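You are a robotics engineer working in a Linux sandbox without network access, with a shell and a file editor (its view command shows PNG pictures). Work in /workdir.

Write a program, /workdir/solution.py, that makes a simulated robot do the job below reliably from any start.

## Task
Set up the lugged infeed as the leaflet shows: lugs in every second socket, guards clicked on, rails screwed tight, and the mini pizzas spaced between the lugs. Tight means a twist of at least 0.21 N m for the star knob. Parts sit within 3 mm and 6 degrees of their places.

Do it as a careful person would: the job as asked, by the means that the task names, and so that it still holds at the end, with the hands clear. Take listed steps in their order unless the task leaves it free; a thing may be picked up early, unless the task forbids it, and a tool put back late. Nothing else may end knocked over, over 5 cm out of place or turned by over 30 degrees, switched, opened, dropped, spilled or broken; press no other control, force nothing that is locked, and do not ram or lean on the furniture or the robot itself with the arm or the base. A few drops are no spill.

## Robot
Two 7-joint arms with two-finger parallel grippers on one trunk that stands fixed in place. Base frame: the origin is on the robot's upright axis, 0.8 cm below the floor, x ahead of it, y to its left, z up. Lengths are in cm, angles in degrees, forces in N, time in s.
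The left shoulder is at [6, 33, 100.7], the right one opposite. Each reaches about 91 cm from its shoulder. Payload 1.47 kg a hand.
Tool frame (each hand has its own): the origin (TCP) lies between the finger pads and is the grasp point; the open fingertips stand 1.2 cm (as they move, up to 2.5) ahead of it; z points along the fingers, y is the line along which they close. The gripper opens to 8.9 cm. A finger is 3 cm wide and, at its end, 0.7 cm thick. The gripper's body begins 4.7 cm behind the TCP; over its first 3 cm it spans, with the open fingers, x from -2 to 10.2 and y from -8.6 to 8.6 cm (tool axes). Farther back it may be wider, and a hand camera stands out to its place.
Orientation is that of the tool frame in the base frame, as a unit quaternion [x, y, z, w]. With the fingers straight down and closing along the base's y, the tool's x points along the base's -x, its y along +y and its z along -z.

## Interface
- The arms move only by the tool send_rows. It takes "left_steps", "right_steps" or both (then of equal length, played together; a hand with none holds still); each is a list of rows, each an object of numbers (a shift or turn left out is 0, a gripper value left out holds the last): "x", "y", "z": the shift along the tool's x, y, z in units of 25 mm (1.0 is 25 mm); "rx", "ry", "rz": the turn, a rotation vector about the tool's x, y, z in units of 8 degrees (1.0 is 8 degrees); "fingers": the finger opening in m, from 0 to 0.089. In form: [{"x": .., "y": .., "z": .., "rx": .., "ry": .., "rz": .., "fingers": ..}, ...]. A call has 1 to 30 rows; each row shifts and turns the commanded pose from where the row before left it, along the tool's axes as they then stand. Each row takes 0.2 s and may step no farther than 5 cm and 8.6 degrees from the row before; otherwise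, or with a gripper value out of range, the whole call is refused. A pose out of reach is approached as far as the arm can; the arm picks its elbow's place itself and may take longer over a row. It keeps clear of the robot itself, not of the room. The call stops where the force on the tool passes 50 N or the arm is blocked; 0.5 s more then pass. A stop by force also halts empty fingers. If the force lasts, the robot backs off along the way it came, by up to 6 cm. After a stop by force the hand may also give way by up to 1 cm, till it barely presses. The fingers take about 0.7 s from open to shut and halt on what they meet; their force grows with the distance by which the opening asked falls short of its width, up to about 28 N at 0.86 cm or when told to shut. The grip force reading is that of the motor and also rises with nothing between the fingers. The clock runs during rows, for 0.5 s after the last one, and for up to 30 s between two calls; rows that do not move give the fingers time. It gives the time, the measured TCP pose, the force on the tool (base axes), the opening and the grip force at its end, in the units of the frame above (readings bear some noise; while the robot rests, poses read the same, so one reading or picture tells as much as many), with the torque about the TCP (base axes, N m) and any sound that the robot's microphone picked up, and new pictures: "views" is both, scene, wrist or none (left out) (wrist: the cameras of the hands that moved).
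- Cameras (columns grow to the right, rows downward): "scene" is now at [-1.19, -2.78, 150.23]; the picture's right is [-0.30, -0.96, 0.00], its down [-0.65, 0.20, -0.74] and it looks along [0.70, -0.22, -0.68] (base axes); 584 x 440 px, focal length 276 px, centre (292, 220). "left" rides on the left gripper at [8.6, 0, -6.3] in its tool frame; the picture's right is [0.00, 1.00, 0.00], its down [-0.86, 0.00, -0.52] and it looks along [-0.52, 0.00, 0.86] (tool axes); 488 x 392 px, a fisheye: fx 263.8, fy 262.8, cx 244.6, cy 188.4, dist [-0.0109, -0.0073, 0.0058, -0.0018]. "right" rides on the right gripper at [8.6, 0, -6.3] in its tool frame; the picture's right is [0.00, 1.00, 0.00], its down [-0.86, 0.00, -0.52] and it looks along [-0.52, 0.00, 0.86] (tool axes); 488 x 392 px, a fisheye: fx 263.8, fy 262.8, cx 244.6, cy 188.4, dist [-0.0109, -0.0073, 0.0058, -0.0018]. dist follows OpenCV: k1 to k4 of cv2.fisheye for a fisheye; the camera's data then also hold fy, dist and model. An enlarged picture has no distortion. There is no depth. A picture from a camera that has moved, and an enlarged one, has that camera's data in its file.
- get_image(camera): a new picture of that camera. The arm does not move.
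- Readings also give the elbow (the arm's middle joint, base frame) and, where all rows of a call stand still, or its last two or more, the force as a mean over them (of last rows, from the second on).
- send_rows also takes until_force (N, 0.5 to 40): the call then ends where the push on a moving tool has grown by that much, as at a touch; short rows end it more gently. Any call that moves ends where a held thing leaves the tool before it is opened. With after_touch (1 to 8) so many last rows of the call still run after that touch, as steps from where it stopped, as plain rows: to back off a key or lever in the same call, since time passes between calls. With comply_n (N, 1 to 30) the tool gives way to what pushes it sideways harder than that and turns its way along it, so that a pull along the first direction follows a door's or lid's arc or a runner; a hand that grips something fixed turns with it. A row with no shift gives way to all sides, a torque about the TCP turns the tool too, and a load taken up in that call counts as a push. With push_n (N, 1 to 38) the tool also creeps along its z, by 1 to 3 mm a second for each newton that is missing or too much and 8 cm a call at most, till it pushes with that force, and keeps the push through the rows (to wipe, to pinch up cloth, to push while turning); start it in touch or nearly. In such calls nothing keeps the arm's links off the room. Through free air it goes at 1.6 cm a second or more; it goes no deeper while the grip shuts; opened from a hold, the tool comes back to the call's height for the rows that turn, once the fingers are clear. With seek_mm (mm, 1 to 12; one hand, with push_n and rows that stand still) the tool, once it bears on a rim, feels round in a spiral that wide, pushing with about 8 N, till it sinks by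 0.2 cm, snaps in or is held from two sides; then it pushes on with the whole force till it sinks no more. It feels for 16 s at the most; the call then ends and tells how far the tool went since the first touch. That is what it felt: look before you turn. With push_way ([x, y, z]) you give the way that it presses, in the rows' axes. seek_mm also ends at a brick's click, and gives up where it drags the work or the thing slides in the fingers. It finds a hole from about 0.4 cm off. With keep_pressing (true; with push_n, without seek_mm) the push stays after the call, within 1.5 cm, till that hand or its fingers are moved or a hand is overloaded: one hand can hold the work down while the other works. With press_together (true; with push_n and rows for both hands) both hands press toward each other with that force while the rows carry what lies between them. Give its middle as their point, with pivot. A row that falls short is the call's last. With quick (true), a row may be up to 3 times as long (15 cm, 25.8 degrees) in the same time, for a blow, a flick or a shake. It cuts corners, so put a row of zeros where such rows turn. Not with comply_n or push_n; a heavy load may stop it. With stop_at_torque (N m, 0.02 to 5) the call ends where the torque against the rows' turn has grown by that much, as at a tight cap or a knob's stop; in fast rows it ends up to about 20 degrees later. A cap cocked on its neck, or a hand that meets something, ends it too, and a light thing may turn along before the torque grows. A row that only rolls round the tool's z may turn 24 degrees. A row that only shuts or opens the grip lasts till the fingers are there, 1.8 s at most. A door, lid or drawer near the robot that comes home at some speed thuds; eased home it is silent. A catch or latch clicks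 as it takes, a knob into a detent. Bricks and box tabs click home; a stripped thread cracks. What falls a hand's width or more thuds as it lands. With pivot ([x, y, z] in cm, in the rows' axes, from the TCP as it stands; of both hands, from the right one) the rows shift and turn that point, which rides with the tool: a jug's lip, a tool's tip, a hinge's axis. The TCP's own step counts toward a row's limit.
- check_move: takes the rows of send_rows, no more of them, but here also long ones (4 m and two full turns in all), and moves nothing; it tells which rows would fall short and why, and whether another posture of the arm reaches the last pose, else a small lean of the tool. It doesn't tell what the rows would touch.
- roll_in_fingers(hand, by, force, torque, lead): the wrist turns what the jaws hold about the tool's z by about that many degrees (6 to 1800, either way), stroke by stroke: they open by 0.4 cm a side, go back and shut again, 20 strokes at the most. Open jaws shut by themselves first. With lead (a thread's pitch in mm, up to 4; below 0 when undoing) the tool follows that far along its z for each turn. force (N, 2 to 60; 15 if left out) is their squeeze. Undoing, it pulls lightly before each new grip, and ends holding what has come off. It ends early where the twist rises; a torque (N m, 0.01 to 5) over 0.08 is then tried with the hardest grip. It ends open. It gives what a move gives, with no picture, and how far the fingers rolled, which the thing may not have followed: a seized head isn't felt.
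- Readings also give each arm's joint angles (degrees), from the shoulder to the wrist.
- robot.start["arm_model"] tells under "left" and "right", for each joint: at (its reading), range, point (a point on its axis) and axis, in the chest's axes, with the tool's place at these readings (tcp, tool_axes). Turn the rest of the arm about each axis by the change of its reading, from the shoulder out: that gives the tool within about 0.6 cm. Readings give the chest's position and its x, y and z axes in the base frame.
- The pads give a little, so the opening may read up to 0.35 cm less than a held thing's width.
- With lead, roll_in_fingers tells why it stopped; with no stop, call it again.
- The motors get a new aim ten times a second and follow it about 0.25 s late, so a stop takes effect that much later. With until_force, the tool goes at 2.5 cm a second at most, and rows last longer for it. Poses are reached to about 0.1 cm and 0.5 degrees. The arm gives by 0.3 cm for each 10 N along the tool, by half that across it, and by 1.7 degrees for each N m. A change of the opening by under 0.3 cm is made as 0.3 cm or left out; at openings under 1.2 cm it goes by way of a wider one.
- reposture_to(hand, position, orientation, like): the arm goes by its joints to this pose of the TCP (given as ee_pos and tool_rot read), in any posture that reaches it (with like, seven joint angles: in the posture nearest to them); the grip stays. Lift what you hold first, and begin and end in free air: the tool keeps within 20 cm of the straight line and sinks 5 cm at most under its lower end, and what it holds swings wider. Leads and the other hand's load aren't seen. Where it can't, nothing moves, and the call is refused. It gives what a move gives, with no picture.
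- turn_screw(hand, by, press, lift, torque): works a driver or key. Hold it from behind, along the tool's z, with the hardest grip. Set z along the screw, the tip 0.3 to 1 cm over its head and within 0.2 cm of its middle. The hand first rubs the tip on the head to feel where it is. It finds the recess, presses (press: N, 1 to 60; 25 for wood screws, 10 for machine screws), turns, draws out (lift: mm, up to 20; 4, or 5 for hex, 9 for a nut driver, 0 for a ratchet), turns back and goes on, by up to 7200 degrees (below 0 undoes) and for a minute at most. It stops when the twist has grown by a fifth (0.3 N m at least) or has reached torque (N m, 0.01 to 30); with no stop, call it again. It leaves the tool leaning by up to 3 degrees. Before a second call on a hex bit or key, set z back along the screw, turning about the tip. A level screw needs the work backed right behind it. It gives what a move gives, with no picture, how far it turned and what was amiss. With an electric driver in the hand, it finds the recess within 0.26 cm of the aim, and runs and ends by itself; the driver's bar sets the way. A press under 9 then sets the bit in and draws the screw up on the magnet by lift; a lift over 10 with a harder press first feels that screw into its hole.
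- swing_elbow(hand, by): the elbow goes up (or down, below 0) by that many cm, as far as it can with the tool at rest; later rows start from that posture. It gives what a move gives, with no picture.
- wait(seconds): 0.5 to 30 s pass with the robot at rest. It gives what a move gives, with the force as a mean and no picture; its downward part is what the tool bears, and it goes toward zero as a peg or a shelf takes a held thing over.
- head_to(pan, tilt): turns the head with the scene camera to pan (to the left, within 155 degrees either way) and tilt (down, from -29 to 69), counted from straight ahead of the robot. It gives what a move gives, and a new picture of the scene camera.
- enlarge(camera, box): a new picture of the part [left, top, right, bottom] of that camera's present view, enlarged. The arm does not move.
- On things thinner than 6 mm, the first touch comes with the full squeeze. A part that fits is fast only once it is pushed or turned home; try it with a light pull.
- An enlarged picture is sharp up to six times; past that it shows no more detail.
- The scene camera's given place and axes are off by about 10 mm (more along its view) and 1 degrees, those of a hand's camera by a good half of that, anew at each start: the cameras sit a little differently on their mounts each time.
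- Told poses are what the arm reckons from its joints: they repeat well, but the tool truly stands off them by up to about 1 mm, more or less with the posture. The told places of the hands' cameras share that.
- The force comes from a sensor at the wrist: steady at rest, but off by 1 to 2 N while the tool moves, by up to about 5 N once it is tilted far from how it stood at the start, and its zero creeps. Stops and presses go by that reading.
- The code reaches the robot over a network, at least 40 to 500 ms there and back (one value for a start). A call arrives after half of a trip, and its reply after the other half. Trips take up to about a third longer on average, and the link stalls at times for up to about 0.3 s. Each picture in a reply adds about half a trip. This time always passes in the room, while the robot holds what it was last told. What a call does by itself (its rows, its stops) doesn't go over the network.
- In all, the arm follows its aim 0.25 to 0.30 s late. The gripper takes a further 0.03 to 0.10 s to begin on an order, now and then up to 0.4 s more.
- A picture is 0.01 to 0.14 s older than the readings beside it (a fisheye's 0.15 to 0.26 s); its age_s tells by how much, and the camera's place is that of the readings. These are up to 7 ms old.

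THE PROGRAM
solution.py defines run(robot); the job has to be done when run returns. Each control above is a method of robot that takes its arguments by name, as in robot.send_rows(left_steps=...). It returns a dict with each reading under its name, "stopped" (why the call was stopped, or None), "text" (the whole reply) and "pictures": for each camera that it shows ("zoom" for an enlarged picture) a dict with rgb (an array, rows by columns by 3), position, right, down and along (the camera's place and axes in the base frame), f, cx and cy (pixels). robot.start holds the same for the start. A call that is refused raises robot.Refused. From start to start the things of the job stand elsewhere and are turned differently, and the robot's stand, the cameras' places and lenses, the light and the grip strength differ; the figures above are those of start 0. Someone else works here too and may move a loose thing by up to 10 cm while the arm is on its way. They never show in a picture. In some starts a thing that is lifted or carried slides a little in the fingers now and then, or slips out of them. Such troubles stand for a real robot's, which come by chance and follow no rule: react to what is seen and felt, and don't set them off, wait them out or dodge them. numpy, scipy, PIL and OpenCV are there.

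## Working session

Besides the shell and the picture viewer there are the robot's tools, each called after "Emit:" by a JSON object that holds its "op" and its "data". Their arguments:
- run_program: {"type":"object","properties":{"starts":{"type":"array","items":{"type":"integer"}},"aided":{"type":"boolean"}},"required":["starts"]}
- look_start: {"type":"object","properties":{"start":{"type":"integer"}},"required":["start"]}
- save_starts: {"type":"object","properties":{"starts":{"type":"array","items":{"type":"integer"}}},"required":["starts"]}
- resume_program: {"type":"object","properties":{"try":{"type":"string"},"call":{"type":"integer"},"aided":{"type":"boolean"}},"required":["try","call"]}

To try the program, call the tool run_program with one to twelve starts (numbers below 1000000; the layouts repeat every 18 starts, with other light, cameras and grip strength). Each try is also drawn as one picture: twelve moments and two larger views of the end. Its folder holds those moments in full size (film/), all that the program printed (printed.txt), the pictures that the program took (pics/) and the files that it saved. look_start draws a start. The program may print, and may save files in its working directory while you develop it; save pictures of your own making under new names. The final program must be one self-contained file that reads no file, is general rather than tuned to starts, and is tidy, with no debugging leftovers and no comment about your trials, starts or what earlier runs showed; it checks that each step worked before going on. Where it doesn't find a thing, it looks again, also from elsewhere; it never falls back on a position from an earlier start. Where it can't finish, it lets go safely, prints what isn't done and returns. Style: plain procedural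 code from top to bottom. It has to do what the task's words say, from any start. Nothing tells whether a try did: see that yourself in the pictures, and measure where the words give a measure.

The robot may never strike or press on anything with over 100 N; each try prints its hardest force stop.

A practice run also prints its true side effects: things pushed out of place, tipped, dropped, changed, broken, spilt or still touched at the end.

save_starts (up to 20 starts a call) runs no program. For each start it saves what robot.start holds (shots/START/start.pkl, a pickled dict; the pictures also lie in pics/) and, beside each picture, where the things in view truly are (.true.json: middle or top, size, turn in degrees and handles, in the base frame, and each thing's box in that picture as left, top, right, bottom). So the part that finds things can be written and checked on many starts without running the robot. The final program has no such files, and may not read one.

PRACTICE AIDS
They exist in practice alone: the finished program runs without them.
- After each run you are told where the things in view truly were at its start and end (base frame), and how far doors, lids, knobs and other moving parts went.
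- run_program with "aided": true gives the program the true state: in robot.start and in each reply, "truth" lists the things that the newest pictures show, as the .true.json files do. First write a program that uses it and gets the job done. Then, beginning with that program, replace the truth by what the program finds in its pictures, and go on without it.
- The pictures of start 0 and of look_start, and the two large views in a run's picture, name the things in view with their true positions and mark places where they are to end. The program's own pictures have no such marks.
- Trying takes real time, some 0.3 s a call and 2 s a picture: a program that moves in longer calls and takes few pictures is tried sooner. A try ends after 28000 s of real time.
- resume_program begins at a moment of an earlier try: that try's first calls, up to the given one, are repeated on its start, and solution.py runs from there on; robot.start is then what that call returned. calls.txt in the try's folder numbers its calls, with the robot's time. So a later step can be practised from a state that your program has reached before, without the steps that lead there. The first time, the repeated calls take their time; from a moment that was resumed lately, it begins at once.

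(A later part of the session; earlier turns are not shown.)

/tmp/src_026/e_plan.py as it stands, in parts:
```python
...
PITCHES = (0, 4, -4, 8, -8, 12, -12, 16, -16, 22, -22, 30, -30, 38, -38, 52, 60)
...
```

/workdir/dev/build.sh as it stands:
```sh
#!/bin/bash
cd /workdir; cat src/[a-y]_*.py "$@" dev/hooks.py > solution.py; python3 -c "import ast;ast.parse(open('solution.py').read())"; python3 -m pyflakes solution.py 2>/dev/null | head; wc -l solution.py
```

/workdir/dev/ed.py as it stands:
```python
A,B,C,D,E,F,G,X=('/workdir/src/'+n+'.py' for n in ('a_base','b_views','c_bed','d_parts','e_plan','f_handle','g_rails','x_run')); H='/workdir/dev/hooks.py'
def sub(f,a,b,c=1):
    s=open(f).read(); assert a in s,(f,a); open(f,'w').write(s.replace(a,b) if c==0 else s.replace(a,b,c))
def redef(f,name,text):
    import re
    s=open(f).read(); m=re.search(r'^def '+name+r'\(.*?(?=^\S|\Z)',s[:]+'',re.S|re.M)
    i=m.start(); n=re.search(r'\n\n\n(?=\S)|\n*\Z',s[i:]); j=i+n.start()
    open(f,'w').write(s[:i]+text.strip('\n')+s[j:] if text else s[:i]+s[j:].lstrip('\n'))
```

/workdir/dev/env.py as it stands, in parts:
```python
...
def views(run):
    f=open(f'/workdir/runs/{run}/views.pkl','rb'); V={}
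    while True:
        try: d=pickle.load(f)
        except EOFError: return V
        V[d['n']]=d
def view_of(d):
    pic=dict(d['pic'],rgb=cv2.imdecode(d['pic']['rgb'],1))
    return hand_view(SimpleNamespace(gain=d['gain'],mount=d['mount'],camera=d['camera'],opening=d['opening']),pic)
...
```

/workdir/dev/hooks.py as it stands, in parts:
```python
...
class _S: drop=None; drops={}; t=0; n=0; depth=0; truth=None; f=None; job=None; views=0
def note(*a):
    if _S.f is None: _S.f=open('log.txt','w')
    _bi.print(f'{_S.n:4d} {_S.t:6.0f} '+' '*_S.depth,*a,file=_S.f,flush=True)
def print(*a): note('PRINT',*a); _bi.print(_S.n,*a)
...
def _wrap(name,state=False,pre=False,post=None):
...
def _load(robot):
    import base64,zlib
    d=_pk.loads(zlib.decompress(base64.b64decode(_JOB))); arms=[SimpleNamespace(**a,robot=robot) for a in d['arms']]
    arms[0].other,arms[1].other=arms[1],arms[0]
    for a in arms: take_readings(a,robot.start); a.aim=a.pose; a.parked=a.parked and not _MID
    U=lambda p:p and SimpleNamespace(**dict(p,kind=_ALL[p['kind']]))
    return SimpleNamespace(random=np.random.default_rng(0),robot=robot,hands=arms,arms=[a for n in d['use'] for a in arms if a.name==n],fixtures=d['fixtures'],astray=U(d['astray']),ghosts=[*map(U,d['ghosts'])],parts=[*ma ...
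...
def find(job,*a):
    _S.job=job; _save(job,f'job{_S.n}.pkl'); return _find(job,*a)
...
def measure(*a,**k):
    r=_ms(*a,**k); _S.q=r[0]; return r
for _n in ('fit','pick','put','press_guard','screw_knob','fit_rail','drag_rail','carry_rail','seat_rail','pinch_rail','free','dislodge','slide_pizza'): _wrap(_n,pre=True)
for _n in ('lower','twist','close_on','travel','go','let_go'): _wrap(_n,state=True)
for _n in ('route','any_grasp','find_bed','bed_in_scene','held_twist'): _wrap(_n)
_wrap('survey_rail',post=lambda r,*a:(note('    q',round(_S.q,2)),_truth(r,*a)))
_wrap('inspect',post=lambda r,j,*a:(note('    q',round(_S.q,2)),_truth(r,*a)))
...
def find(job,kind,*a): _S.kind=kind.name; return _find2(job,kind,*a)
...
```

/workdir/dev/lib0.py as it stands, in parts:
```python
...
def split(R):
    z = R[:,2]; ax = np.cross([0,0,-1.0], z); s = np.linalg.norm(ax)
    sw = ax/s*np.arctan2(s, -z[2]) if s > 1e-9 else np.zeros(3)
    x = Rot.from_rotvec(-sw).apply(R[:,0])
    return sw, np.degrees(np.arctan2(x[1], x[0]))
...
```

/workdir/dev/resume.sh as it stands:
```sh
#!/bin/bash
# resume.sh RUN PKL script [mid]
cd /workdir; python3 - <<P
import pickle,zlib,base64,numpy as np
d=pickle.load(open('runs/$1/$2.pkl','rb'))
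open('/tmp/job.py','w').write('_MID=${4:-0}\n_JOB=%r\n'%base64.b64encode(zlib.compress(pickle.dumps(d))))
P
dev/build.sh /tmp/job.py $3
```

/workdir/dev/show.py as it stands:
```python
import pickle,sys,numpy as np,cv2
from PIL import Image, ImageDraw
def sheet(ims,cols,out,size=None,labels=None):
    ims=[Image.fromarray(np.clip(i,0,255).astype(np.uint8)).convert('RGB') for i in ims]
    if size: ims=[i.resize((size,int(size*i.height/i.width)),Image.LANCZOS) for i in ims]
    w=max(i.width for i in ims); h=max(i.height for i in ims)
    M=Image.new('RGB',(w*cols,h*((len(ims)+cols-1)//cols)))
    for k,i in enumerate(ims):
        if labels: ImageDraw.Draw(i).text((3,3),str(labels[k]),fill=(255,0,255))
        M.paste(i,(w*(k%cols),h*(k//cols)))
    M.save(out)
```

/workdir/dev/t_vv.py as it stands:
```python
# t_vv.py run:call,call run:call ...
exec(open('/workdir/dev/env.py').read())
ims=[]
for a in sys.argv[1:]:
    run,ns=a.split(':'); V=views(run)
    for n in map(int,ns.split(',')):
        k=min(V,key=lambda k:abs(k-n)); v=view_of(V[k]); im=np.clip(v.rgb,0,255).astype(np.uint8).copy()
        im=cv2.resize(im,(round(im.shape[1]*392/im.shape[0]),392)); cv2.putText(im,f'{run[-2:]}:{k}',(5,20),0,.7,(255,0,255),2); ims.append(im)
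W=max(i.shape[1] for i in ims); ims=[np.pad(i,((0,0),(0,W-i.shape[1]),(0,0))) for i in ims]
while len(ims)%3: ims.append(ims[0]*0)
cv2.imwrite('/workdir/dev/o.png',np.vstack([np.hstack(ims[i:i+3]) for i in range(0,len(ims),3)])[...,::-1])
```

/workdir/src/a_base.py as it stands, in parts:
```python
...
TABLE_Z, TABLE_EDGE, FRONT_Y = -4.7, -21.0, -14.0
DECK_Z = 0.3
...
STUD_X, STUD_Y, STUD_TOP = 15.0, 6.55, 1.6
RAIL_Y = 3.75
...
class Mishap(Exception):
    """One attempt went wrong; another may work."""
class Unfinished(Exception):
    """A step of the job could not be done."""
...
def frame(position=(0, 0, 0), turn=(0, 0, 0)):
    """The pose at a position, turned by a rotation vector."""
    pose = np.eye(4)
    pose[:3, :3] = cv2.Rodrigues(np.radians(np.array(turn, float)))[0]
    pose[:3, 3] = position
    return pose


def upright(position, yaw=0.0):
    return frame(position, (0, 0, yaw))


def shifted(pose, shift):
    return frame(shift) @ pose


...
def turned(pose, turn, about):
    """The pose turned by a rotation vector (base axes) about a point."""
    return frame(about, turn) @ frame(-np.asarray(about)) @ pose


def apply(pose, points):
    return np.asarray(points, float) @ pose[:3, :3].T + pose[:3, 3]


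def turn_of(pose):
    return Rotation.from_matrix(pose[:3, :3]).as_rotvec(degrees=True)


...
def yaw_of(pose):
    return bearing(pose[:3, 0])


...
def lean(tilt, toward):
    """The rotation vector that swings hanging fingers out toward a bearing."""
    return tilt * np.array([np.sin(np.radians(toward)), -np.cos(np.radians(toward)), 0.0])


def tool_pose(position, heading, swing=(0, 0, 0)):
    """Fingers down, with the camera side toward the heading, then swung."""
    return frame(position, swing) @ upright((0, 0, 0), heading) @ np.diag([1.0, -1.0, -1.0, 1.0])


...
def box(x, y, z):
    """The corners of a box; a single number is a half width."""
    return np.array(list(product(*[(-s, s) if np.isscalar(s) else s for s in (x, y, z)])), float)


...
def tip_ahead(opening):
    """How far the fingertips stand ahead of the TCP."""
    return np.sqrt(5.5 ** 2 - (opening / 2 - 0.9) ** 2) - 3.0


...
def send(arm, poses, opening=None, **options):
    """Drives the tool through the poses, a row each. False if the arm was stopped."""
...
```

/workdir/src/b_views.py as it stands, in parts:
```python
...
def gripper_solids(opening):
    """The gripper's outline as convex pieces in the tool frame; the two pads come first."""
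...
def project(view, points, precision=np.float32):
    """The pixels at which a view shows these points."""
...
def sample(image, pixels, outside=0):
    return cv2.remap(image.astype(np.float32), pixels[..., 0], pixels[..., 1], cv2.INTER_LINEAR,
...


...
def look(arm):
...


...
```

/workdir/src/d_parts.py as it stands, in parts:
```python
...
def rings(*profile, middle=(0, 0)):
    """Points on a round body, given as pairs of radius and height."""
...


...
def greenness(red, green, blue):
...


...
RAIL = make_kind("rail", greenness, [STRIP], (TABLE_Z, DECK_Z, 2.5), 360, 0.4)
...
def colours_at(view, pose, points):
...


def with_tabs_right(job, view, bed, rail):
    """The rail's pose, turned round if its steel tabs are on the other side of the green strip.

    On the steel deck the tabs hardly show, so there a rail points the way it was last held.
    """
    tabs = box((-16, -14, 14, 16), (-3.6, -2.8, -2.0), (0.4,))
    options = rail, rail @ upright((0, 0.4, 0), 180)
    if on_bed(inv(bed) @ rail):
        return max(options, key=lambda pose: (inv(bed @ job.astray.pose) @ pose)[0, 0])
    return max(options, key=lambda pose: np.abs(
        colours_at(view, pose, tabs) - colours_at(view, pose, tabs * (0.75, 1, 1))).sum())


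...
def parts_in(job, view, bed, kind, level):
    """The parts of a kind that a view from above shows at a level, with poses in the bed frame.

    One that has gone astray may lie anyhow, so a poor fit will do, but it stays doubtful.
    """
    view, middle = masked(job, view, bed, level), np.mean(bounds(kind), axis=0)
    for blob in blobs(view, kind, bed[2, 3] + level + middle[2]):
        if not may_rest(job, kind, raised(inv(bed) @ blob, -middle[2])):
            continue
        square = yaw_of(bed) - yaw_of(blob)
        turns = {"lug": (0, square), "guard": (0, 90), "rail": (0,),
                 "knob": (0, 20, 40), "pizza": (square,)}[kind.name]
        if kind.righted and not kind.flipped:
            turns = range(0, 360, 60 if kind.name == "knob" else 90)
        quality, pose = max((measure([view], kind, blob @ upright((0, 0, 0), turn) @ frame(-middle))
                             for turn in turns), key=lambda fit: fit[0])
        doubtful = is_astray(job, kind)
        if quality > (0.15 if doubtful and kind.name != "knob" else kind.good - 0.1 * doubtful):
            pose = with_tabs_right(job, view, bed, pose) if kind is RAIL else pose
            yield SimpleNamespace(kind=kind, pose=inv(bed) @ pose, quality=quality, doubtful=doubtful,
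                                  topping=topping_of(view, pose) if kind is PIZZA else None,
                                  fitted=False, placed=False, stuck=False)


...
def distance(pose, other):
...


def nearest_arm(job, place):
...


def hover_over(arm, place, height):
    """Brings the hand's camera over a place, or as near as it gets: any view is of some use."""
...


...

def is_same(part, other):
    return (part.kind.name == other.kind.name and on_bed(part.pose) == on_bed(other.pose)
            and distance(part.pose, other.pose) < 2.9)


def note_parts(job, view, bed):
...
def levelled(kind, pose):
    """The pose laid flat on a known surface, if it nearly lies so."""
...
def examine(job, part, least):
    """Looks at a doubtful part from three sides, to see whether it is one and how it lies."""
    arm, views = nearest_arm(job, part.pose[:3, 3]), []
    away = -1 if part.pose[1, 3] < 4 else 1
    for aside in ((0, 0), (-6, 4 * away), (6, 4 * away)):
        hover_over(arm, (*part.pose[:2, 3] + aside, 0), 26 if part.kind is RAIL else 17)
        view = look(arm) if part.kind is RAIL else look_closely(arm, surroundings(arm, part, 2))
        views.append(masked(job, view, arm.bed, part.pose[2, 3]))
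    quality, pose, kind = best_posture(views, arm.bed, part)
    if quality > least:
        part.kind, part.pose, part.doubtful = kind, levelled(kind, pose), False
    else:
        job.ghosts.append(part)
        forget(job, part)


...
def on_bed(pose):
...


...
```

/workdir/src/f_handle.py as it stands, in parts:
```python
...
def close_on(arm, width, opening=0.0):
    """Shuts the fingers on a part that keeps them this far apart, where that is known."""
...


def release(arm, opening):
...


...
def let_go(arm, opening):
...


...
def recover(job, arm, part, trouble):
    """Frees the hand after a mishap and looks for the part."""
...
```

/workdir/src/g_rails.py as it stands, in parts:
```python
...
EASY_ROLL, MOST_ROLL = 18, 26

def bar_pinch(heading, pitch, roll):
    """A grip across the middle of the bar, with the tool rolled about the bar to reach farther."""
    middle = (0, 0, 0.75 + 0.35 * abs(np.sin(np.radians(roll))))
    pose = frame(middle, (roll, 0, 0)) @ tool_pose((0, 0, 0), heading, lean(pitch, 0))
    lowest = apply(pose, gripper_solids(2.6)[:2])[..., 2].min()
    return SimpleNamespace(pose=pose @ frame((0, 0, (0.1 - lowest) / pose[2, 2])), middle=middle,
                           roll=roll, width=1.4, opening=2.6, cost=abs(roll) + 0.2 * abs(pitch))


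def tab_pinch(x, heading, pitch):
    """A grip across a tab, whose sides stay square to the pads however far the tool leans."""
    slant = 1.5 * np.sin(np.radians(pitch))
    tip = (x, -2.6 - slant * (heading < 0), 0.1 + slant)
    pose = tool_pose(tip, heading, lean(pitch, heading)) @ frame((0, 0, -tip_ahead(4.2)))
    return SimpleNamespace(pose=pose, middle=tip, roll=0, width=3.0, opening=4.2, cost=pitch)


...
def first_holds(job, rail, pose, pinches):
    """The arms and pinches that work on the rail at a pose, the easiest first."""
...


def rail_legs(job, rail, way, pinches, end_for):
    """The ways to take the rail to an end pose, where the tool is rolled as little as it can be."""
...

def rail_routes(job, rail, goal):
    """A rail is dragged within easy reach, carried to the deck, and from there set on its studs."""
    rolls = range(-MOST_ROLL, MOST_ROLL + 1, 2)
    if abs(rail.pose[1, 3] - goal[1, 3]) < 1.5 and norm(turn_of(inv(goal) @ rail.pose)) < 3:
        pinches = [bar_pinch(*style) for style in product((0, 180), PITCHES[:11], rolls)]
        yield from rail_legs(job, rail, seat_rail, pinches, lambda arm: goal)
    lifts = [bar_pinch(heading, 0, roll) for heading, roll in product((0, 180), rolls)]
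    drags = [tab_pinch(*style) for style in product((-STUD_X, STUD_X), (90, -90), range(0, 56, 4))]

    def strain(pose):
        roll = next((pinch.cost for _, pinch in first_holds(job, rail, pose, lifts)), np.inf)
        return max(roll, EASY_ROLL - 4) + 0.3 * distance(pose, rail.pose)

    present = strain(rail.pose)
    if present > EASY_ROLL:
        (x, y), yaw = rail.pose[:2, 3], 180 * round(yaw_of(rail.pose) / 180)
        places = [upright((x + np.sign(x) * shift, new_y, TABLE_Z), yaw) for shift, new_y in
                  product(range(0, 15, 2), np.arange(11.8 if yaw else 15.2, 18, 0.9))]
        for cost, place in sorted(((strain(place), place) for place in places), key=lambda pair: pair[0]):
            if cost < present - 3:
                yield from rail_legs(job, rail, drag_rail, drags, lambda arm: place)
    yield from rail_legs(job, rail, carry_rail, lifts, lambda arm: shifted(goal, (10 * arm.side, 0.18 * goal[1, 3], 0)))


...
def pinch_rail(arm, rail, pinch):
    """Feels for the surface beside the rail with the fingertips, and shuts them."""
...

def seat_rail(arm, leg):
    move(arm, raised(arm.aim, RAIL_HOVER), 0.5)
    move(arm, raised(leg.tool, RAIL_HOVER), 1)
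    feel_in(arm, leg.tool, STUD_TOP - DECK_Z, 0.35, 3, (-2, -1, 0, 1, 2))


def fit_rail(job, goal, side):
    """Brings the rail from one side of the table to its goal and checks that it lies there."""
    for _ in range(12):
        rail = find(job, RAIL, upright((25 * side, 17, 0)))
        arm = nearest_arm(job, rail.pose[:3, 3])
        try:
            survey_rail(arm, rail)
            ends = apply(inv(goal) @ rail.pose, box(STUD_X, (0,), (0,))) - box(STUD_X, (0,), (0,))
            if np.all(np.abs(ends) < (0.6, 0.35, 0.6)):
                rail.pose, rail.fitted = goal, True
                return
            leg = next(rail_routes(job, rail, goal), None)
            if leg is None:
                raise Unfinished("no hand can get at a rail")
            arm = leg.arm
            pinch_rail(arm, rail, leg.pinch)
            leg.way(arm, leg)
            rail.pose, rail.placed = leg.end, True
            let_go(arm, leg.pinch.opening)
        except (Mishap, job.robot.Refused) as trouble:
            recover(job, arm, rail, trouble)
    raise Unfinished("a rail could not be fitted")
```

```bash
cd /workdir; cat dev/dr.py; for r in runs/*; do if [ -f $r/log.txt ] && ! grep -q FORCED $r/log.txt; then n=$(grep -c "> carry_rail" $r/log.txt); d=$(grep -A3 "> carry_rail\|> seat_rail" $r/log.txt | grep -c "not in the fingers"); t=$(grep -B1 "not in the fingers" $r/log.txt | grep -c "left the tool"); [ $n -gt 0 ] && echo -n "$(basename $r | sed s/_start/:/) c$n d$d all$t; "; fi; done; python3 dev/t_vv.py 029_start49:116,406 029_start51:454,480,500,520; dev/L 029_start51 455 540 140 | grep -v "true\|now\| q " | cut -c1-120
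```

```text
import sys,re
for r in sys.argv[1:]:
    L=open(f'/workdir/runs/{r}/log.txt').read().splitlines(); print('==',r)
    for i,l in enumerate(L):
        if 'not in the fingers' in l and 'PRINT' in l:
            j=max(k for k in range(i) if '> pick' in L[k] or '> pinch_rail' in L[k])
            what=re.search(r'(\w+#?\d?)\((\S+) y(\S+)',L[j]); g=re.search(r'grasp\(.*?t([\d.]+)',L[j]); c=[x for x in L[j:i] if 'close_on' in x]
            st=[f"{int(x[:4])-int(c[-1][:4]) if c else ''}:r{re.findall(r'row (\d+)',x)}@{int(x[5:11])-int(c[-1][5:11]) if c else ''}s" for x in L[j:i] if 'STOP' in x]
            print(' ',l[:4],what[1],what[2],'p%.0f'%(180-float(g[1])),re.search(r'w\S+ g\S+',c[-1])[0] if c else 'NOCLOSE',*st)
015:3 c1 d0 all3; 015:7 c2 d0 all0; 018:11 c2 d0 all1; 018:13 c2 d0 all0; 018:2 c2 d0 all0; 018:3 c2 d0 all0; 018:6 c2 d0 all0; 018:9 c4 d1 all1; 022:13 c2 d0 all0; 022:2 c2 d0 all1; 022:22 c2 d0 all0; 022:6 c2 d0 all0; 022:9 c2 d0 all0; 023:2 c2 d0 all1; 023:22 c2 d0 all0; 023:6 c2 d0 all0; 023:9 c2 d0 all1; 028:47 c1 d1 all1; 029:47 c2 d1 all2; 029:48 c2 d0 all3; 029:51 c3 d1 all2; 029:52 c2 d0 all1; 029:53 c2 d0 all4; 029:54 c2 d0 all3; 029:55 c2 d0 all0;  465 744 lower left (90.92,35.75,77.00 y-4.2 t136.0) 3 0.60 -> -0.15 at(-51.18,22.24,-2.00 y90.1 t136.1) F[ 0.38 -1.08 1
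 467 746 close_on left 3.00 -> None at(-51.15,22.15,-1.91 y89.7 t135.5) F[ 0.74 -1.85 0.8 ] T[ 0.13 -0. -0.09] w3.0 g28.
 467 746 > drag_rail left rleg[w left 15.0 c44 r0 end(-38.15,15.40,-4.70 y180.0 t0.0)] 
 470 753 let_go left 4.20 -> None at(-53.18,14.53,0.97 y89.5 t135.7) F[-0.03 -1. -0.1 ] T[0.12 0.02 0. ] w4.17 g0.0 J[-1
 475 758 survey_rail left rail(-38.15,15.40,-4.70 y180.0 t0.0) -> None 
 475 758 > pinch_rail left rail(-37.96,15.42,-4.70 y179.5 t0.0) grasp(0.00,0.63,3.04 y180.0 t164.0) 
 482 770 lower left (82.63,23.14,77.19 y-94.6 t164.0) 3 0.60 -> -0.20 at(-37.99,14.80,-1.86 y-0.4 t164.0) F[ 0.31 -1.48 
 484 773 close_on left 1.40 -> None at(-37.99,14.82,-1.88 y-0.4 t163.9) F[ 0.76 -2.25 3.3 ] T[0.14 0.12 0.01] w1.35 g28.
 484 773 > carry_rail left rleg[w left 0 c16.0 r-16 end(-10.00,-4.42,0.30 y0.0 t0.0)] 
 494 794 lower left (61.44,-3.37,82.28 y85.9 t180.0) 4 0.80 -> -0.19 at(-9.93,-4.41,3.24 y179.8 t179.6) F[ 0.88 -1.04 -1
 496 796 let_go left 2.60 -> None at(-9.97,-4.46,7.18 y179.8 t179.7) F[ 0.89 -1.24 0.3 ] T[0.18 0.12 0. ] w2.55 g0.1 J[ 
 501 804 survey_rail right rail(-10.00,-4.42,0.30 y0.0 t0.0) -> None 
 501 804 > pinch_rail right rail(-10.00,-4.35,0.30 y-0.1 t0.0) grasp(0.00,0.00,2.59 y180.0 t180.0) 
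 508 816 lower right (61.37,-3.45,81.68 y85.8 t180.0) 3 0.60 -> -0.08 at(-9.99,-4.35,2.81 y179.8 t179.9) F[-0.18 -0.31 0
 510 817 close_on right 1.40 -> None at(-9.98,-4.38,2.90 y179.8 t179.9) F[-0.28 -0.22 0. ] T[ 0.04 -0.05 -0.01] w1.2 g27
 510 817 > seat_rail right rleg[w right 0 c0.0 r0 end(0.00,-3.75,0.30 y0.0 t0.0)] 
 515 828 lower right (61.25,-13.46,81.68 y85.9 t180.0) 3 -> 0.42 at(0.03,-3.70,3.31 y179.8 t179.9) F[-0.19 -0.21 -2.7 ] 
 518 832 lower right (61.12,-13.45,81.68 y85.9 t180.0) 3 -> 0.41 at(-0.03,-3.88,3.30 y-179.5 t179.7) F[-2.01 0.06 -1.9 ]
 521 838 lower right (61.26,-13.33,81.68 y85.9 t180.0) 3 -> 0.02 at(-0.14,-3.73,2.91 y179.8 t179.8) F[-0.19 -0.21 -1.9 ]
 523 840 let_go right 2.60 -> None at(-0.13,-3.79,6.86 y179.9 t179.7) F[-0.18 -0.31 -0.2 ] T[ 0.06 -0.03 0. ] w2.55 g0.1
 527 845 survey_rail right rail(0.00,-3.75,0.30 y0.0 t0.0) -> None 
 527 845 > fit . knob (15.00,6.55,0.72 y0.0 t0.0) 
 527 845 route . knob(12.16,-15.48,-4.70 y97.3 t0.0) (15.00,6.55,0.72 y0.0 t0.0) 0 -> leg[right c11 grasp(0.00,0.00,3.81
 527 845 > pick . right knob(12.16,-15.48,-4.70 y97.3 t0.0) grasp(0.00,0.00,3.81 y0.0 t180.0) 
 532 851 inspect . right knob(12.16,-15.48,-4.70 y97.3 t0.0) -> None 
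 535 856 close_on right 3.08 0 -> None at(12.21,-15.49,-0.90 y96.6 t179.7) F[-0.3 -0.02 -0.1 ] T[ 0. -0.06 0. ] w3.09 g2
 535 856 pick -> (-0.03,0.00,3.80 y0.0 t179.7) 
 535 856 > put . right knob(12.21,-15.51,-4.70 y96.6 t0.0) (-0.03,0.00,3.80 y0.0 t179.7) leg[right c11 grasp(0.00,0.00,3
 538 864 carried (15.02,6.52,4.62 y179.6 t0.1)
 539 865 > start_thread right (70.45,-29.13,84.06 y85.9 t180.0) [ 70.45 -29.16 79.51] 
```

View /workdir/dev/o.png

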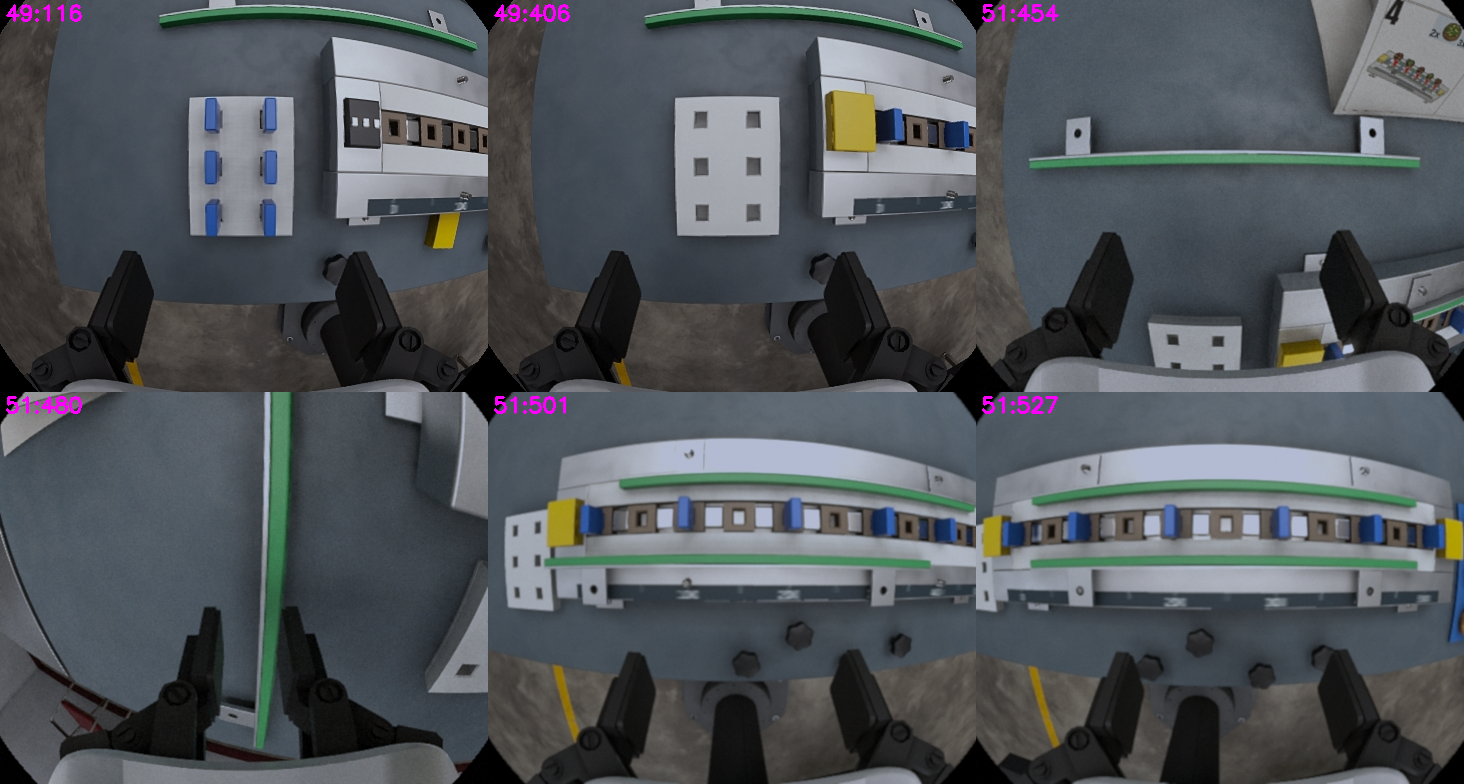

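```bash
cd /workdir; cat > dev/t_holes.py <<'E'
exec(open('/workdir/dev/env.py').read())
import re
def score(view,pose,z):
    best=-9
    for dx,dy in product((-.3,-.15,0,.15,.3),(-.2,0,.2)):
        s=[]
        for x in (-15,15):
            h=colours_at(view,pose,rings((0.25,z),middle=(x+dx,dy-2.8))).sum(1).mean(); r=np.median(colours_at(view,pose,rings((0.85,z),middle=(x+dx,dy-2.8))).sum(1))
            s.append(np.log((r+10)/(h+10)))
        best=max(best,min(s))
    return best
ims=[]
for run in sys.argv[1:]:
    V=views(run); L=open(f'runs/{run}/log.txt').read().splitlines()
    for i,l in enumerate(L):
        if 'survey_rail' in l and 'now' in L[i+2] and 'true' in L[i+3]:
            n=int(l[:4]); m=re.search(r'\((\S+),(\S+),(\S+) y(\S+)',L[i+2]); P=upright([float(m[k]) for k in (1,2,3)],float(m[4]))
            if n not in V: continue
            v=view_of(V[n]); b=V[n]['bed']
            print(run[:3],run[9:],n,'deck' if on_bed(P) else 'tabl',f'{P[0,3]:.0f},{P[1,3]:.0f}','tilt',L[i+3].split()[-1],np.array([score(v,b@P@T,z) for T in (np.eye(4),upright((0,.4,0),180)) for z in (.3,1.4)]))
E
python3 dev/t_holes.py 029_start51 029_start47 029_start48 029_start52 029_start53 029_start54 029_start55
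```

```text
029 51 343 tabl 23,21 tilt 0 [ 0.74  0.13 -0.01  0.  ]
029 51 369 deck 10,4 tilt 0 [0.21 0.07 0.15 0.2 ]
029 51 395 deck -0,4 tilt 0 [0.39 0.34 0.24 0.12]
029 51 405 tabl -26,18 tilt 0 [ 1.    0.19 -0.01 -0.01]
029 51 424 tabl -36,15 tilt 0 [ 0.6   0.49  0.02 -0.  ]
029 51 454 tabl -36,20 tilt 180 [-0.01  1.52  0.01 -0.  ]
029 51 475 tabl -38,15 tilt 180 [0.02 0.87 0.01 0.  ]
029 51 501 deck -10,-4 tilt 180 [0.02 1.23 0.15 0.34]
029 51 527 deck -0,-4 tilt 180 [0.01 0.55 0.21 0.25]
029 47 322 tabl 22,18 tilt 0 [ 0.93  0.1   0.   -0.  ]
029 47 346 deck 10,4 tilt 0 [0.22 0.1  0.16 0.18]
029 47 369 deck 0,4 tilt 0 [0.39 0.31 0.13 0.14]
029 47 378 tabl -23,20 tilt 0 [1.03 0.14 0.   0.01]
029 47 396 tabl -34,15 tilt 0 [ 1.17  0.02 -0.01 -0.  ]
029 47 422 deck -10,-4 tilt 0 [1.07 0.14 0.22 0.39]
029 47 450 deck -9,-4 tilt 0 [0.49 0.12 0.3  0.05]
029 47 495 deck 0,-4 tilt 0 [0.25 0.29 0.13 0.14]
029 48 564 tabl -22,18 tilt 0 [ 1.05  0.09  0.   -0.  ]
029 48 581 tabl -26,15 tilt 0 [1.06 0.11 0.   0.01]
029 48 607 deck -10,4 tilt 0 [0.29 0.08 0.07 0.19]
029 48 627 deck 0,4 tilt 0 [0.33 0.28 0.12 0.18]
029 48 674 tabl 25,18 tilt 0 [0.83 0.14 0.01 0.  ]
029 48 698 deck 10,-4 tilt 0 [0.7  0.16 0.37 0.  ]
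029 48 718 deck 0,-4 tilt 0 [0.21 0.23 0.07 0.1 ]
029 52 376 tabl -27,18 tilt 0 [ 1.08  0.16 -0.    0.01]
029 52 400 deck -10,4 tilt 0 [0.24 0.15 0.16 0.1 ]
029 52 420 deck 0,4 tilt 0 [0.31 0.36 0.09 0.1 ]
029 52 429 tabl 24,18 tilt 0 [ 0.84  0.08 -0.01 -0.  ]
029 52 448 tabl 26,15 tilt 0 [0.86 0.02 0.   0.01]
029 52 473 deck 10,-4 tilt 0 [0.8  0.17 0.21 0.16]
029 52 494 deck 0,-4 tilt 0 [0.26 0.32 0.1  0.17]
029 53 753 tabl 21,21 tilt 0 [0.88 0.1  0.01 0.  ]
029 53 778 deck 10,5 tilt 0 [0.21 0.06 0.11 0.21]
029 53 798 deck 0,4 tilt 0 [0.33 0.32 0.14 0.13]
029 53 804 tabl -25,16 tilt 0 [0.84 0.15 0.01 0.01]
029 53 828 deck 10,-4 tilt 0 [0.81 0.12 0.31 0.21]
029 53 864 deck 0,-4 tilt 0 [0.26 0.25 0.07 0.12]
029 54 334 tabl 21,19 tilt 0 [ 0.91  0.07 -0.   -0.01]
029 54 359 deck 10,5 tilt 0 [0.31 0.02 0.11 0.22]
029 54 379 deck -0,4 tilt 0 [0.33 0.35 0.07 0.16]
029 54 389 tabl -27,18 tilt 0 [ 1.03  0.14 -0.    0.01]
029 54 407 tabl -39,15 tilt 0 [ 1.    0.14 -0.01  0.  ]
029 54 433 deck -9,-4 tilt 0 [0.89 0.12 0.04 0.26]
029 54 453 deck -0,-4 tilt 0 [0.19 0.13 0.12 0.08]
029 55 389 tabl 27,19 tilt 0 [ 0.75  0.13 -0.   -0.  ]
029 55 414 deck 10,4 tilt 0 [0.14 0.1  0.22 0.22]
029 55 434 deck 0,4 tilt 0 [0.52 0.51 0.09 0.12]
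029 55 444 tabl -28,17 tilt 0 [0.75 0.1  0.01 0.01]
029 55 461 tabl -28,15 tilt 0 [0.73 0.01 0.01 0.  ]
029 55 486 deck -10,-5 tilt 0 [0.64 0.07 0.19 0.36]
029 55 533 deck -0,-4 tilt 0 [0.39 0.65 0.05 0.07]
```

```bash
cd /workdir; cp -r src /tmp/src_029; python3 - <<'E'
exec(open('dev/ed.py').read())
redef(D,'with_tabs_right','')
sub(D,'''            pose = with_tabs_right(job, view, bed, pose) if kind is RAIL else pose
''','')
redef(D,'is_same','''
def is_same(part, other):
    apart = (inv(other.pose) @ part.pose)[:2, 3] / ((22, 1.1) if part.kind is RAIL else 2.9)
    return part.kind.name == other.kind.name and on_bed(part.pose) == on_bed(other.pose) and norm(apart) < 1
''')
sub(D,'''    if quality > least:
        part.kind, part.pose, part.doubtful = kind, levelled(kind, pose), False
''','''    found = SimpleNamespace(kind=kind, pose=levelled(kind, pose))
    if quality > least and not any(is_same(found, other) for other in job.parts if not other.doubtful):
        part.kind, part.pose, part.doubtful = found.kind, found.pose, False
''')
redef(G,'bar_pinch','''
def bar_pinch(x, heading, pitch, roll):
    """A grip across the bar, with the tool rolled about the bar to reach farther."""
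    middle = (x, 0, 0.75 + 0.35 * abs(np.sin(np.radians(roll))))
    pose = frame(middle, (roll, 0, 0)) @ tool_pose((0, 0, 0), heading, lean(pitch, 0))
    lowest = apply(pose, gripper_solids(2.6)[:2])[..., 2].min()
    return SimpleNamespace(pose=pose @ frame((0, 0, (0.1 - lowest) / pose[2, 2])), middle=middle,
                           roll=roll, width=1.4, opening=2.6, cost=abs(roll) + 0.2 * abs(pitch))
''')
redef(G,'tab_pinch','''
def tab_pinch(x, heading, pitch, height=0.1):
    """A grip across a tab, whose sides stay square to the pads however far the tool leans."""
    slant = 1.5 * np.sin(np.radians(pitch))
    tip = (x, -2.6 - slant * (heading < 0), height + slant)
    pose = tool_pose(tip, heading, lean(pitch, heading)) @ frame((0, 0, -tip_ahead(4.2)))
    return SimpleNamespace(pose=pose, middle=tip, roll=0, width=3.0, opening=4.2, cost=pitch)
''')
redef(G,'rail_routes','''
def drag_legs(job, rail, lifts):
    """The ways to drag a rail on the table to where it is easier to lift."""
    def strain(pose):
        roll = next((pinch.cost for _, pinch in first_holds(job, rail, pose, lifts)), np.inf)
        return max(roll, EASY_ROLL - 4) + 0.3 * distance(pose, rail.pose)

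    present = strain(rail.pose)
    if present <= EASY_ROLL:
        return
    pinches = [tab_pinch(*style) for style in product((-STUD_X, STUD_X), (90, -90), range(0, 56, 4))]
    (x, y), yaw = rail.pose[:2, 3], 180 * round(yaw_of(rail.pose) / 180)
    places = [upright((x + np.sign(x) * shift, new_y, TABLE_Z), yaw) for shift, new_y in
              product(range(0, 15, 2), np.arange(11.8 if yaw else 15.2, 18, 0.9))]
    for cost, place in sorted(((strain(place), place) for place in places), key=lambda pair: pair[0]):
        if cost < present - 3:
            yield from rail_legs(job, rail, drag_rail, pinches, lambda arm: place)


def roll_legs(job, rail):
    """The ways to turn over a rail that lies upside down with its tabs between the lugs."""
    pinches = [tab_pinch(x, -90, pitch, 1.2) for x, pitch in product((-STUD_X, STUD_X), (0, 4, 8, 12))]
    for arm, pinch in first_holds(job, rail, rail.pose, pinches):
        yield SimpleNamespace(arm=arm, pinch=pinch, way=roll_rail, end=rail.pose @ upright((0, 2.4, 0), 180))


def lies_along(rail, place):
    return abs(rail.pose[1, 3] - place[1, 3]) < 1.5 and norm(turn_of(inv(place) @ rail.pose)) < 3


def rail_routes(job, rail, goal, x):
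    """A rail is dragged within easy reach, carried to the deck, and from there set on its studs.

    One that lies upside down is first rolled over on the deck. x is where the bar is gripped.
    """
    def berth(arm):
        if rail.upturned:
            return upright((5 * arm.side, -2.5, DECK_Z), 180)
        return shifted(goal, (10 * arm.side, 0.18 * goal[1, 3], 0))

    rolls = range(-MOST_ROLL, MOST_ROLL + 1, 2)
    lifts = [bar_pinch(x, heading, 0, roll) for heading, roll in product((0, 180), rolls)]
    if not on_bed(rail.pose):
        yield from drag_legs(job, rail, lifts)
    elif rail.upturned and lies_along(rail, berth(job.arms[0])):
        yield from roll_legs(job, rail)
    elif not rail.upturned and lies_along(rail, goal):
        pinches = [bar_pinch(x, *style) for style in product((0, 180), PITCHES[:11], rolls)]
        yield from rail_legs(job, rail, seat_rail, pinches, lambda arm: goal)
    yield from rail_legs(job, rail, carry_rail, lifts, berth)
''')
redef(G,'survey_rail','''
def centred(view, rail):
    """The rail's pose, shifted along itself to where its green strip begins and ends."""
    xs = np.arange(-45, 45, 0.1)
    strip = box(xs, (0.2,), (1.5,))
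    green = greenness(*colours_at(view, rail, strip).T + 5)[1]
    shown = sample(view.hidden, project(view, apply(rail, strip))[None], 1)[0] == 0
    scores = np.convolve(shown * (green - 0.5), np.ones(440), "same") - 0.01 * np.abs(xs)
    return rail @ frame((xs[scores.argmax()], 0, 0))


def hole_contrast(view, rail, height):
    """How clearly the holes in both tabs show, were the tabs at this height."""
    def contrast(x, y):
        hole, steel = (np.median(colours_at(view, rail, rings((radius, height), middle=(x, y))).sum(1))
                       for radius in (0.25, 0.85))
        return np.log((steel + 10) / (hole + 10))

    return max(min(contrast(x - STUD_X, y), contrast(x + STUD_X, y))
               for x, y in product(np.arange(-0.6, 0.65, 0.1), (-3.0, -2.8, -2.6)))


def survey_rail(arm, rail, goal):
    """Measures a rail from high enough to see both its ends, and sees which way round it lies.

    Tabs that lie flat on the steel deck hardly show, so the goal's way round is favoured.
    """
    def likelihood(way):
        pose, upturned = way
        usual = not upturned and (inv(arm.bed @ goal) @ pose)[0, 0] > 0
        return hole_contrast(view, pose, 1.4 if upturned else 0.3) + 0.3 * usual

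    hover_over(arm, rail.pose[:3, 3], 25)
    view = look(arm)
    _, pose = measure([view], RAIL, arm.bed @ rail.pose, (1, 1, 3))
    quality, pose = measure([view], RAIL, centred(view, pose), (1, 1, 3))
    if quality < 0.4:
        raise Mishap("the rail is not where it was")
    if not rail.placed:
        ways = product((pose, pose @ upright((0, 0.4, 0), 180)), (False, True))
        pose, rail.upturned = max(ways, key=likelihood)
    rail.pose = inv(arm.bed) @ pose
''')
sub(G,'''def seat_rail(''','''def roll_rail(arm, leg):
    """Tips the rail by its tab onto its green face, and with a new grip on over the next edge."""
    def tip(angle, y, z):
        send(arm, [turned(arm.aim, a * end[:3, 0], apply(end, (0, y, z))) for a in np.linspace(0, angle, 16)])

    end = arm.bed @ leg.end
    tip(72, 1.8, 0)
    release(arm, leg.pinch.opening)
    tip(-45, 0.5, 3.8)
    close_on(arm, leg.pinch.width)
    tip(45, 0.2, 0)


def seat_rail(''')
redef(G,'fit_rail','''
def fit_rail(job, goal, side):
    """Brings the rail from one side of the table to its goal and checks that it lies there."""
    misses = 0
    for _ in range(20):
        rail = find(job, RAIL, upright((25 * side, 17, 0)))
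        arm = nearest_arm(job, rail.pose[:3, 3])
        try:
            survey_rail(arm, rail, goal)
            ends = apply(inv(goal) @ rail.pose, box(STUD_X, (0,), (0,))) - box(STUD_X, (0,), (0,))
            if np.all(np.abs(ends) < (0.6, 0.35, 0.6)) and not rail.upturned:
                rail.pose, rail.fitted = goal, True
                return
            leg = next(rail_routes(job, rail, goal, (0, 2.8, -2.8)[misses % 3]), None)
            misses += 1
            if leg is None:
                raise Mishap("no hand can get at the rail")
            arm = leg.arm
            pinch_rail(arm, rail, leg.pinch)
            misses = 0
            leg.way(arm, leg)
            rail.pose, rail.placed = leg.end, leg.way is not roll_rail
            let_go(arm, leg.pinch.opening)
        except (Mishap, job.robot.Refused) as trouble:
            recover(job, arm, rail, trouble)
    raise Unfinished("a rail could not be fitted")
''')
sub(H,"'seat_rail',","'seat_rail','roll_rail',")
sub(H,"_wrap('survey_rail',post=lambda r,*a:(note('    q',round(_S.q,2))","_wrap('survey_rail',post=lambda r,*a:(note('    q',round(_S.q,2),a[1].upturned)")
E
ls dev/*.py | tr '\n' ' '; ls runs/029_start51/*.pkl | tr '\n' ' ' | sed 's/runs.029_start51.//g'; cat $(ls -t dev/r_*.py | head -1)
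```

```text
dev/ba0.py dev/ba1.py dev/dr.py dev/drops.py dev/e1.py dev/e10.py dev/e2.py dev/e3.py dev/e4.py dev/e5.py dev/e6.py dev/e7.py dev/e8.py dev/e9.py dev/ed.py dev/env.py dev/hooks.py dev/layouts.py dev/lib0.py dev/meas.py dev/mont.py dev/show.py dev/summ.py dev/t_any.py dev/t_cal.py dev/t_holes.py dev/t_hover.py dev/t_insp.py dev/t_k.py dev/t_k2.py dev/t_k3.py dev/t_k4.py dev/t_k5.py dev/t_parts.py dev/t_plan.py dev/t_prof.py dev/t_r2.py dev/t_rail.py dev/t_s.py dev/t_scene.py dev/t_scene2.py dev/t_shape.py dev/t_sock.py dev/t_sock2.py dev/t_sock3.py dev/t_v.py dev/t_vv.py dev/util.py job113.pkl job1174.pkl job1196.pkl job133.pkl job158.pkl job1631.pkl job1744.pkl job177.pkl job1774.pkl job1792.pkl job1813.pkl job1845.pkl job1868.pkl job1882.pkl job1913.pkl job1936.pkl job1957.pkl job210.pkl job232.pkl job248.pkl job263.pkl job278.pkl job306.pkl job333.pkl job365.pkl job391.pkl job395.pkl job419.pkl job442.pkl job470.pkl job496.pkl job523.pkl job527.pkl job652.pkl job966.pkl views.pkl ls: cannot access 'dev/r_*.py': No such file or directory
```

```bash
cd /workdir; ls /tmp/*.py; cat > dev/r_near.py <<'E'

def run(robot):
    job=_load(robot)
    fit_rail(job, upright((0, -RAIL_Y, DECK_Z)), -1)
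E
dev/resume.sh 029_start51 job442 dev/r_near.py; sed -n 440,445p runs/029_start51/calls.txt | cut -c1-100
```

```text
/tmp/e.py
/tmp/job.py
/tmp/r.py
/tmp/t.py
/tmp/x.py
1960 solution.py
440 713.3 s reposture_to
441 714.5 s send_rows
442 714.6 s get_image
443 719.1 s send_rows
444 719.9 s send_rows
445 720.0 s get_image
```

Emit:
{"op": "resume_program", "data": {"try": "029_start51", "call": 442, "aided": true}}

```text
start 51: the program ran to its end; ended at 891 s after 122 calls; force stops 0; side effects: none; picture: runs/030_start51/film.png
truly, at the start (base frame, cm): pusher lug middle [59.6, 28.8, 76.9], turned -94.0 degrees; pusher lug middle [59.3, 23.8, 76.9], turned -94.0 degrees; pusher lug middle [64.1, 28.4, 76.9], turned -94.0 degrees; pusher lug middle [63.8, 23.4, 76.9], turned -94.0 degrees; pusher lug middle [68.6, 28.1, 76.9], turned -94.0 degrees; pusher lug middle [68.2, 23.1, 76.9], turned -94.0 degrees; guide rail middle [82.6, 10.8, 74.8], turned -86.0 degrees; guide rail middle [82.5, -38.1, 74.8], turned -94.0 degrees; pepperoni mini pizza middle [49.3, -54.8, 75.7], turned -95.0 degrees; spinach mini pizza middle [64.6, -64.1, 75.7], turned -45.0 degrees; pepperoni mini pizza middle [48.6, -62.7, 75.7], turned 5.0 degrees; spinach mini pizza middle [57.3, -55.4, 75.7], turned 55.0 degrees; pepperoni mini pizza middle [65.2, -56.1, 75.7], turned 105.0 degrees; sprocket guard middle [51.7, 3.0, 75.0], turned -65.0 degrees; sprocket guard middle [49.9, -31.1, 75.0], turned -100.0 degrees; star knob middle [49.2, -3.6, 75.4], turned -76.0 degrees
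truly, at the end (base frame, cm): pusher lug middle [66.8, 11.2, 79.6], turned -94.0 degrees; pusher lug middle [64.7, -18.7, 79.6], turned -94.0 degrees; pusher lug middle [66.2, 1.2, 79.6], turned -94.0 degrees; pusher lug middle [63.9, -28.7, 79.6], turned -94.0 degrees; pusher lug middle [65.4, -8.7, 79.6], turned -94.0 degrees; pusher lug middle [63.2, -38.7, 79.6], turned -94.0 degrees; guide rail middle [59.4, -13.4, 79.8], turned -94.0 degrees; guide rail middle [70.7, -14.2, 79.8], turned 86.0 degrees; pepperoni mini pizza middle [49.3, -54.8, 75.7], turned -95.0 degrees; spinach mini pizza middle [64.6, -64.1, 75.7], turned -45.0 degrees; pepperoni mini pizza middle [48.6, -62.7, 75.7], turned 5.0 degrees; spinach mini pizza middle [57.3, -55.4, 75.7], turned 55.0 degrees; pepperoni mini pizza middle [65.2, -56.1, 75.7], turned 105.0 degrees; sprocket guard middle [67.1, 15.1, 80.0], turned -95.0 degrees; sprocket guard middle [62.9, -42.6, 80.1], turned 86.0 degrees; star knob middle [49.2, -3.6, 75.4], turned -76.0 degrees
31 Trying again, since no hand can get at the rail.
```

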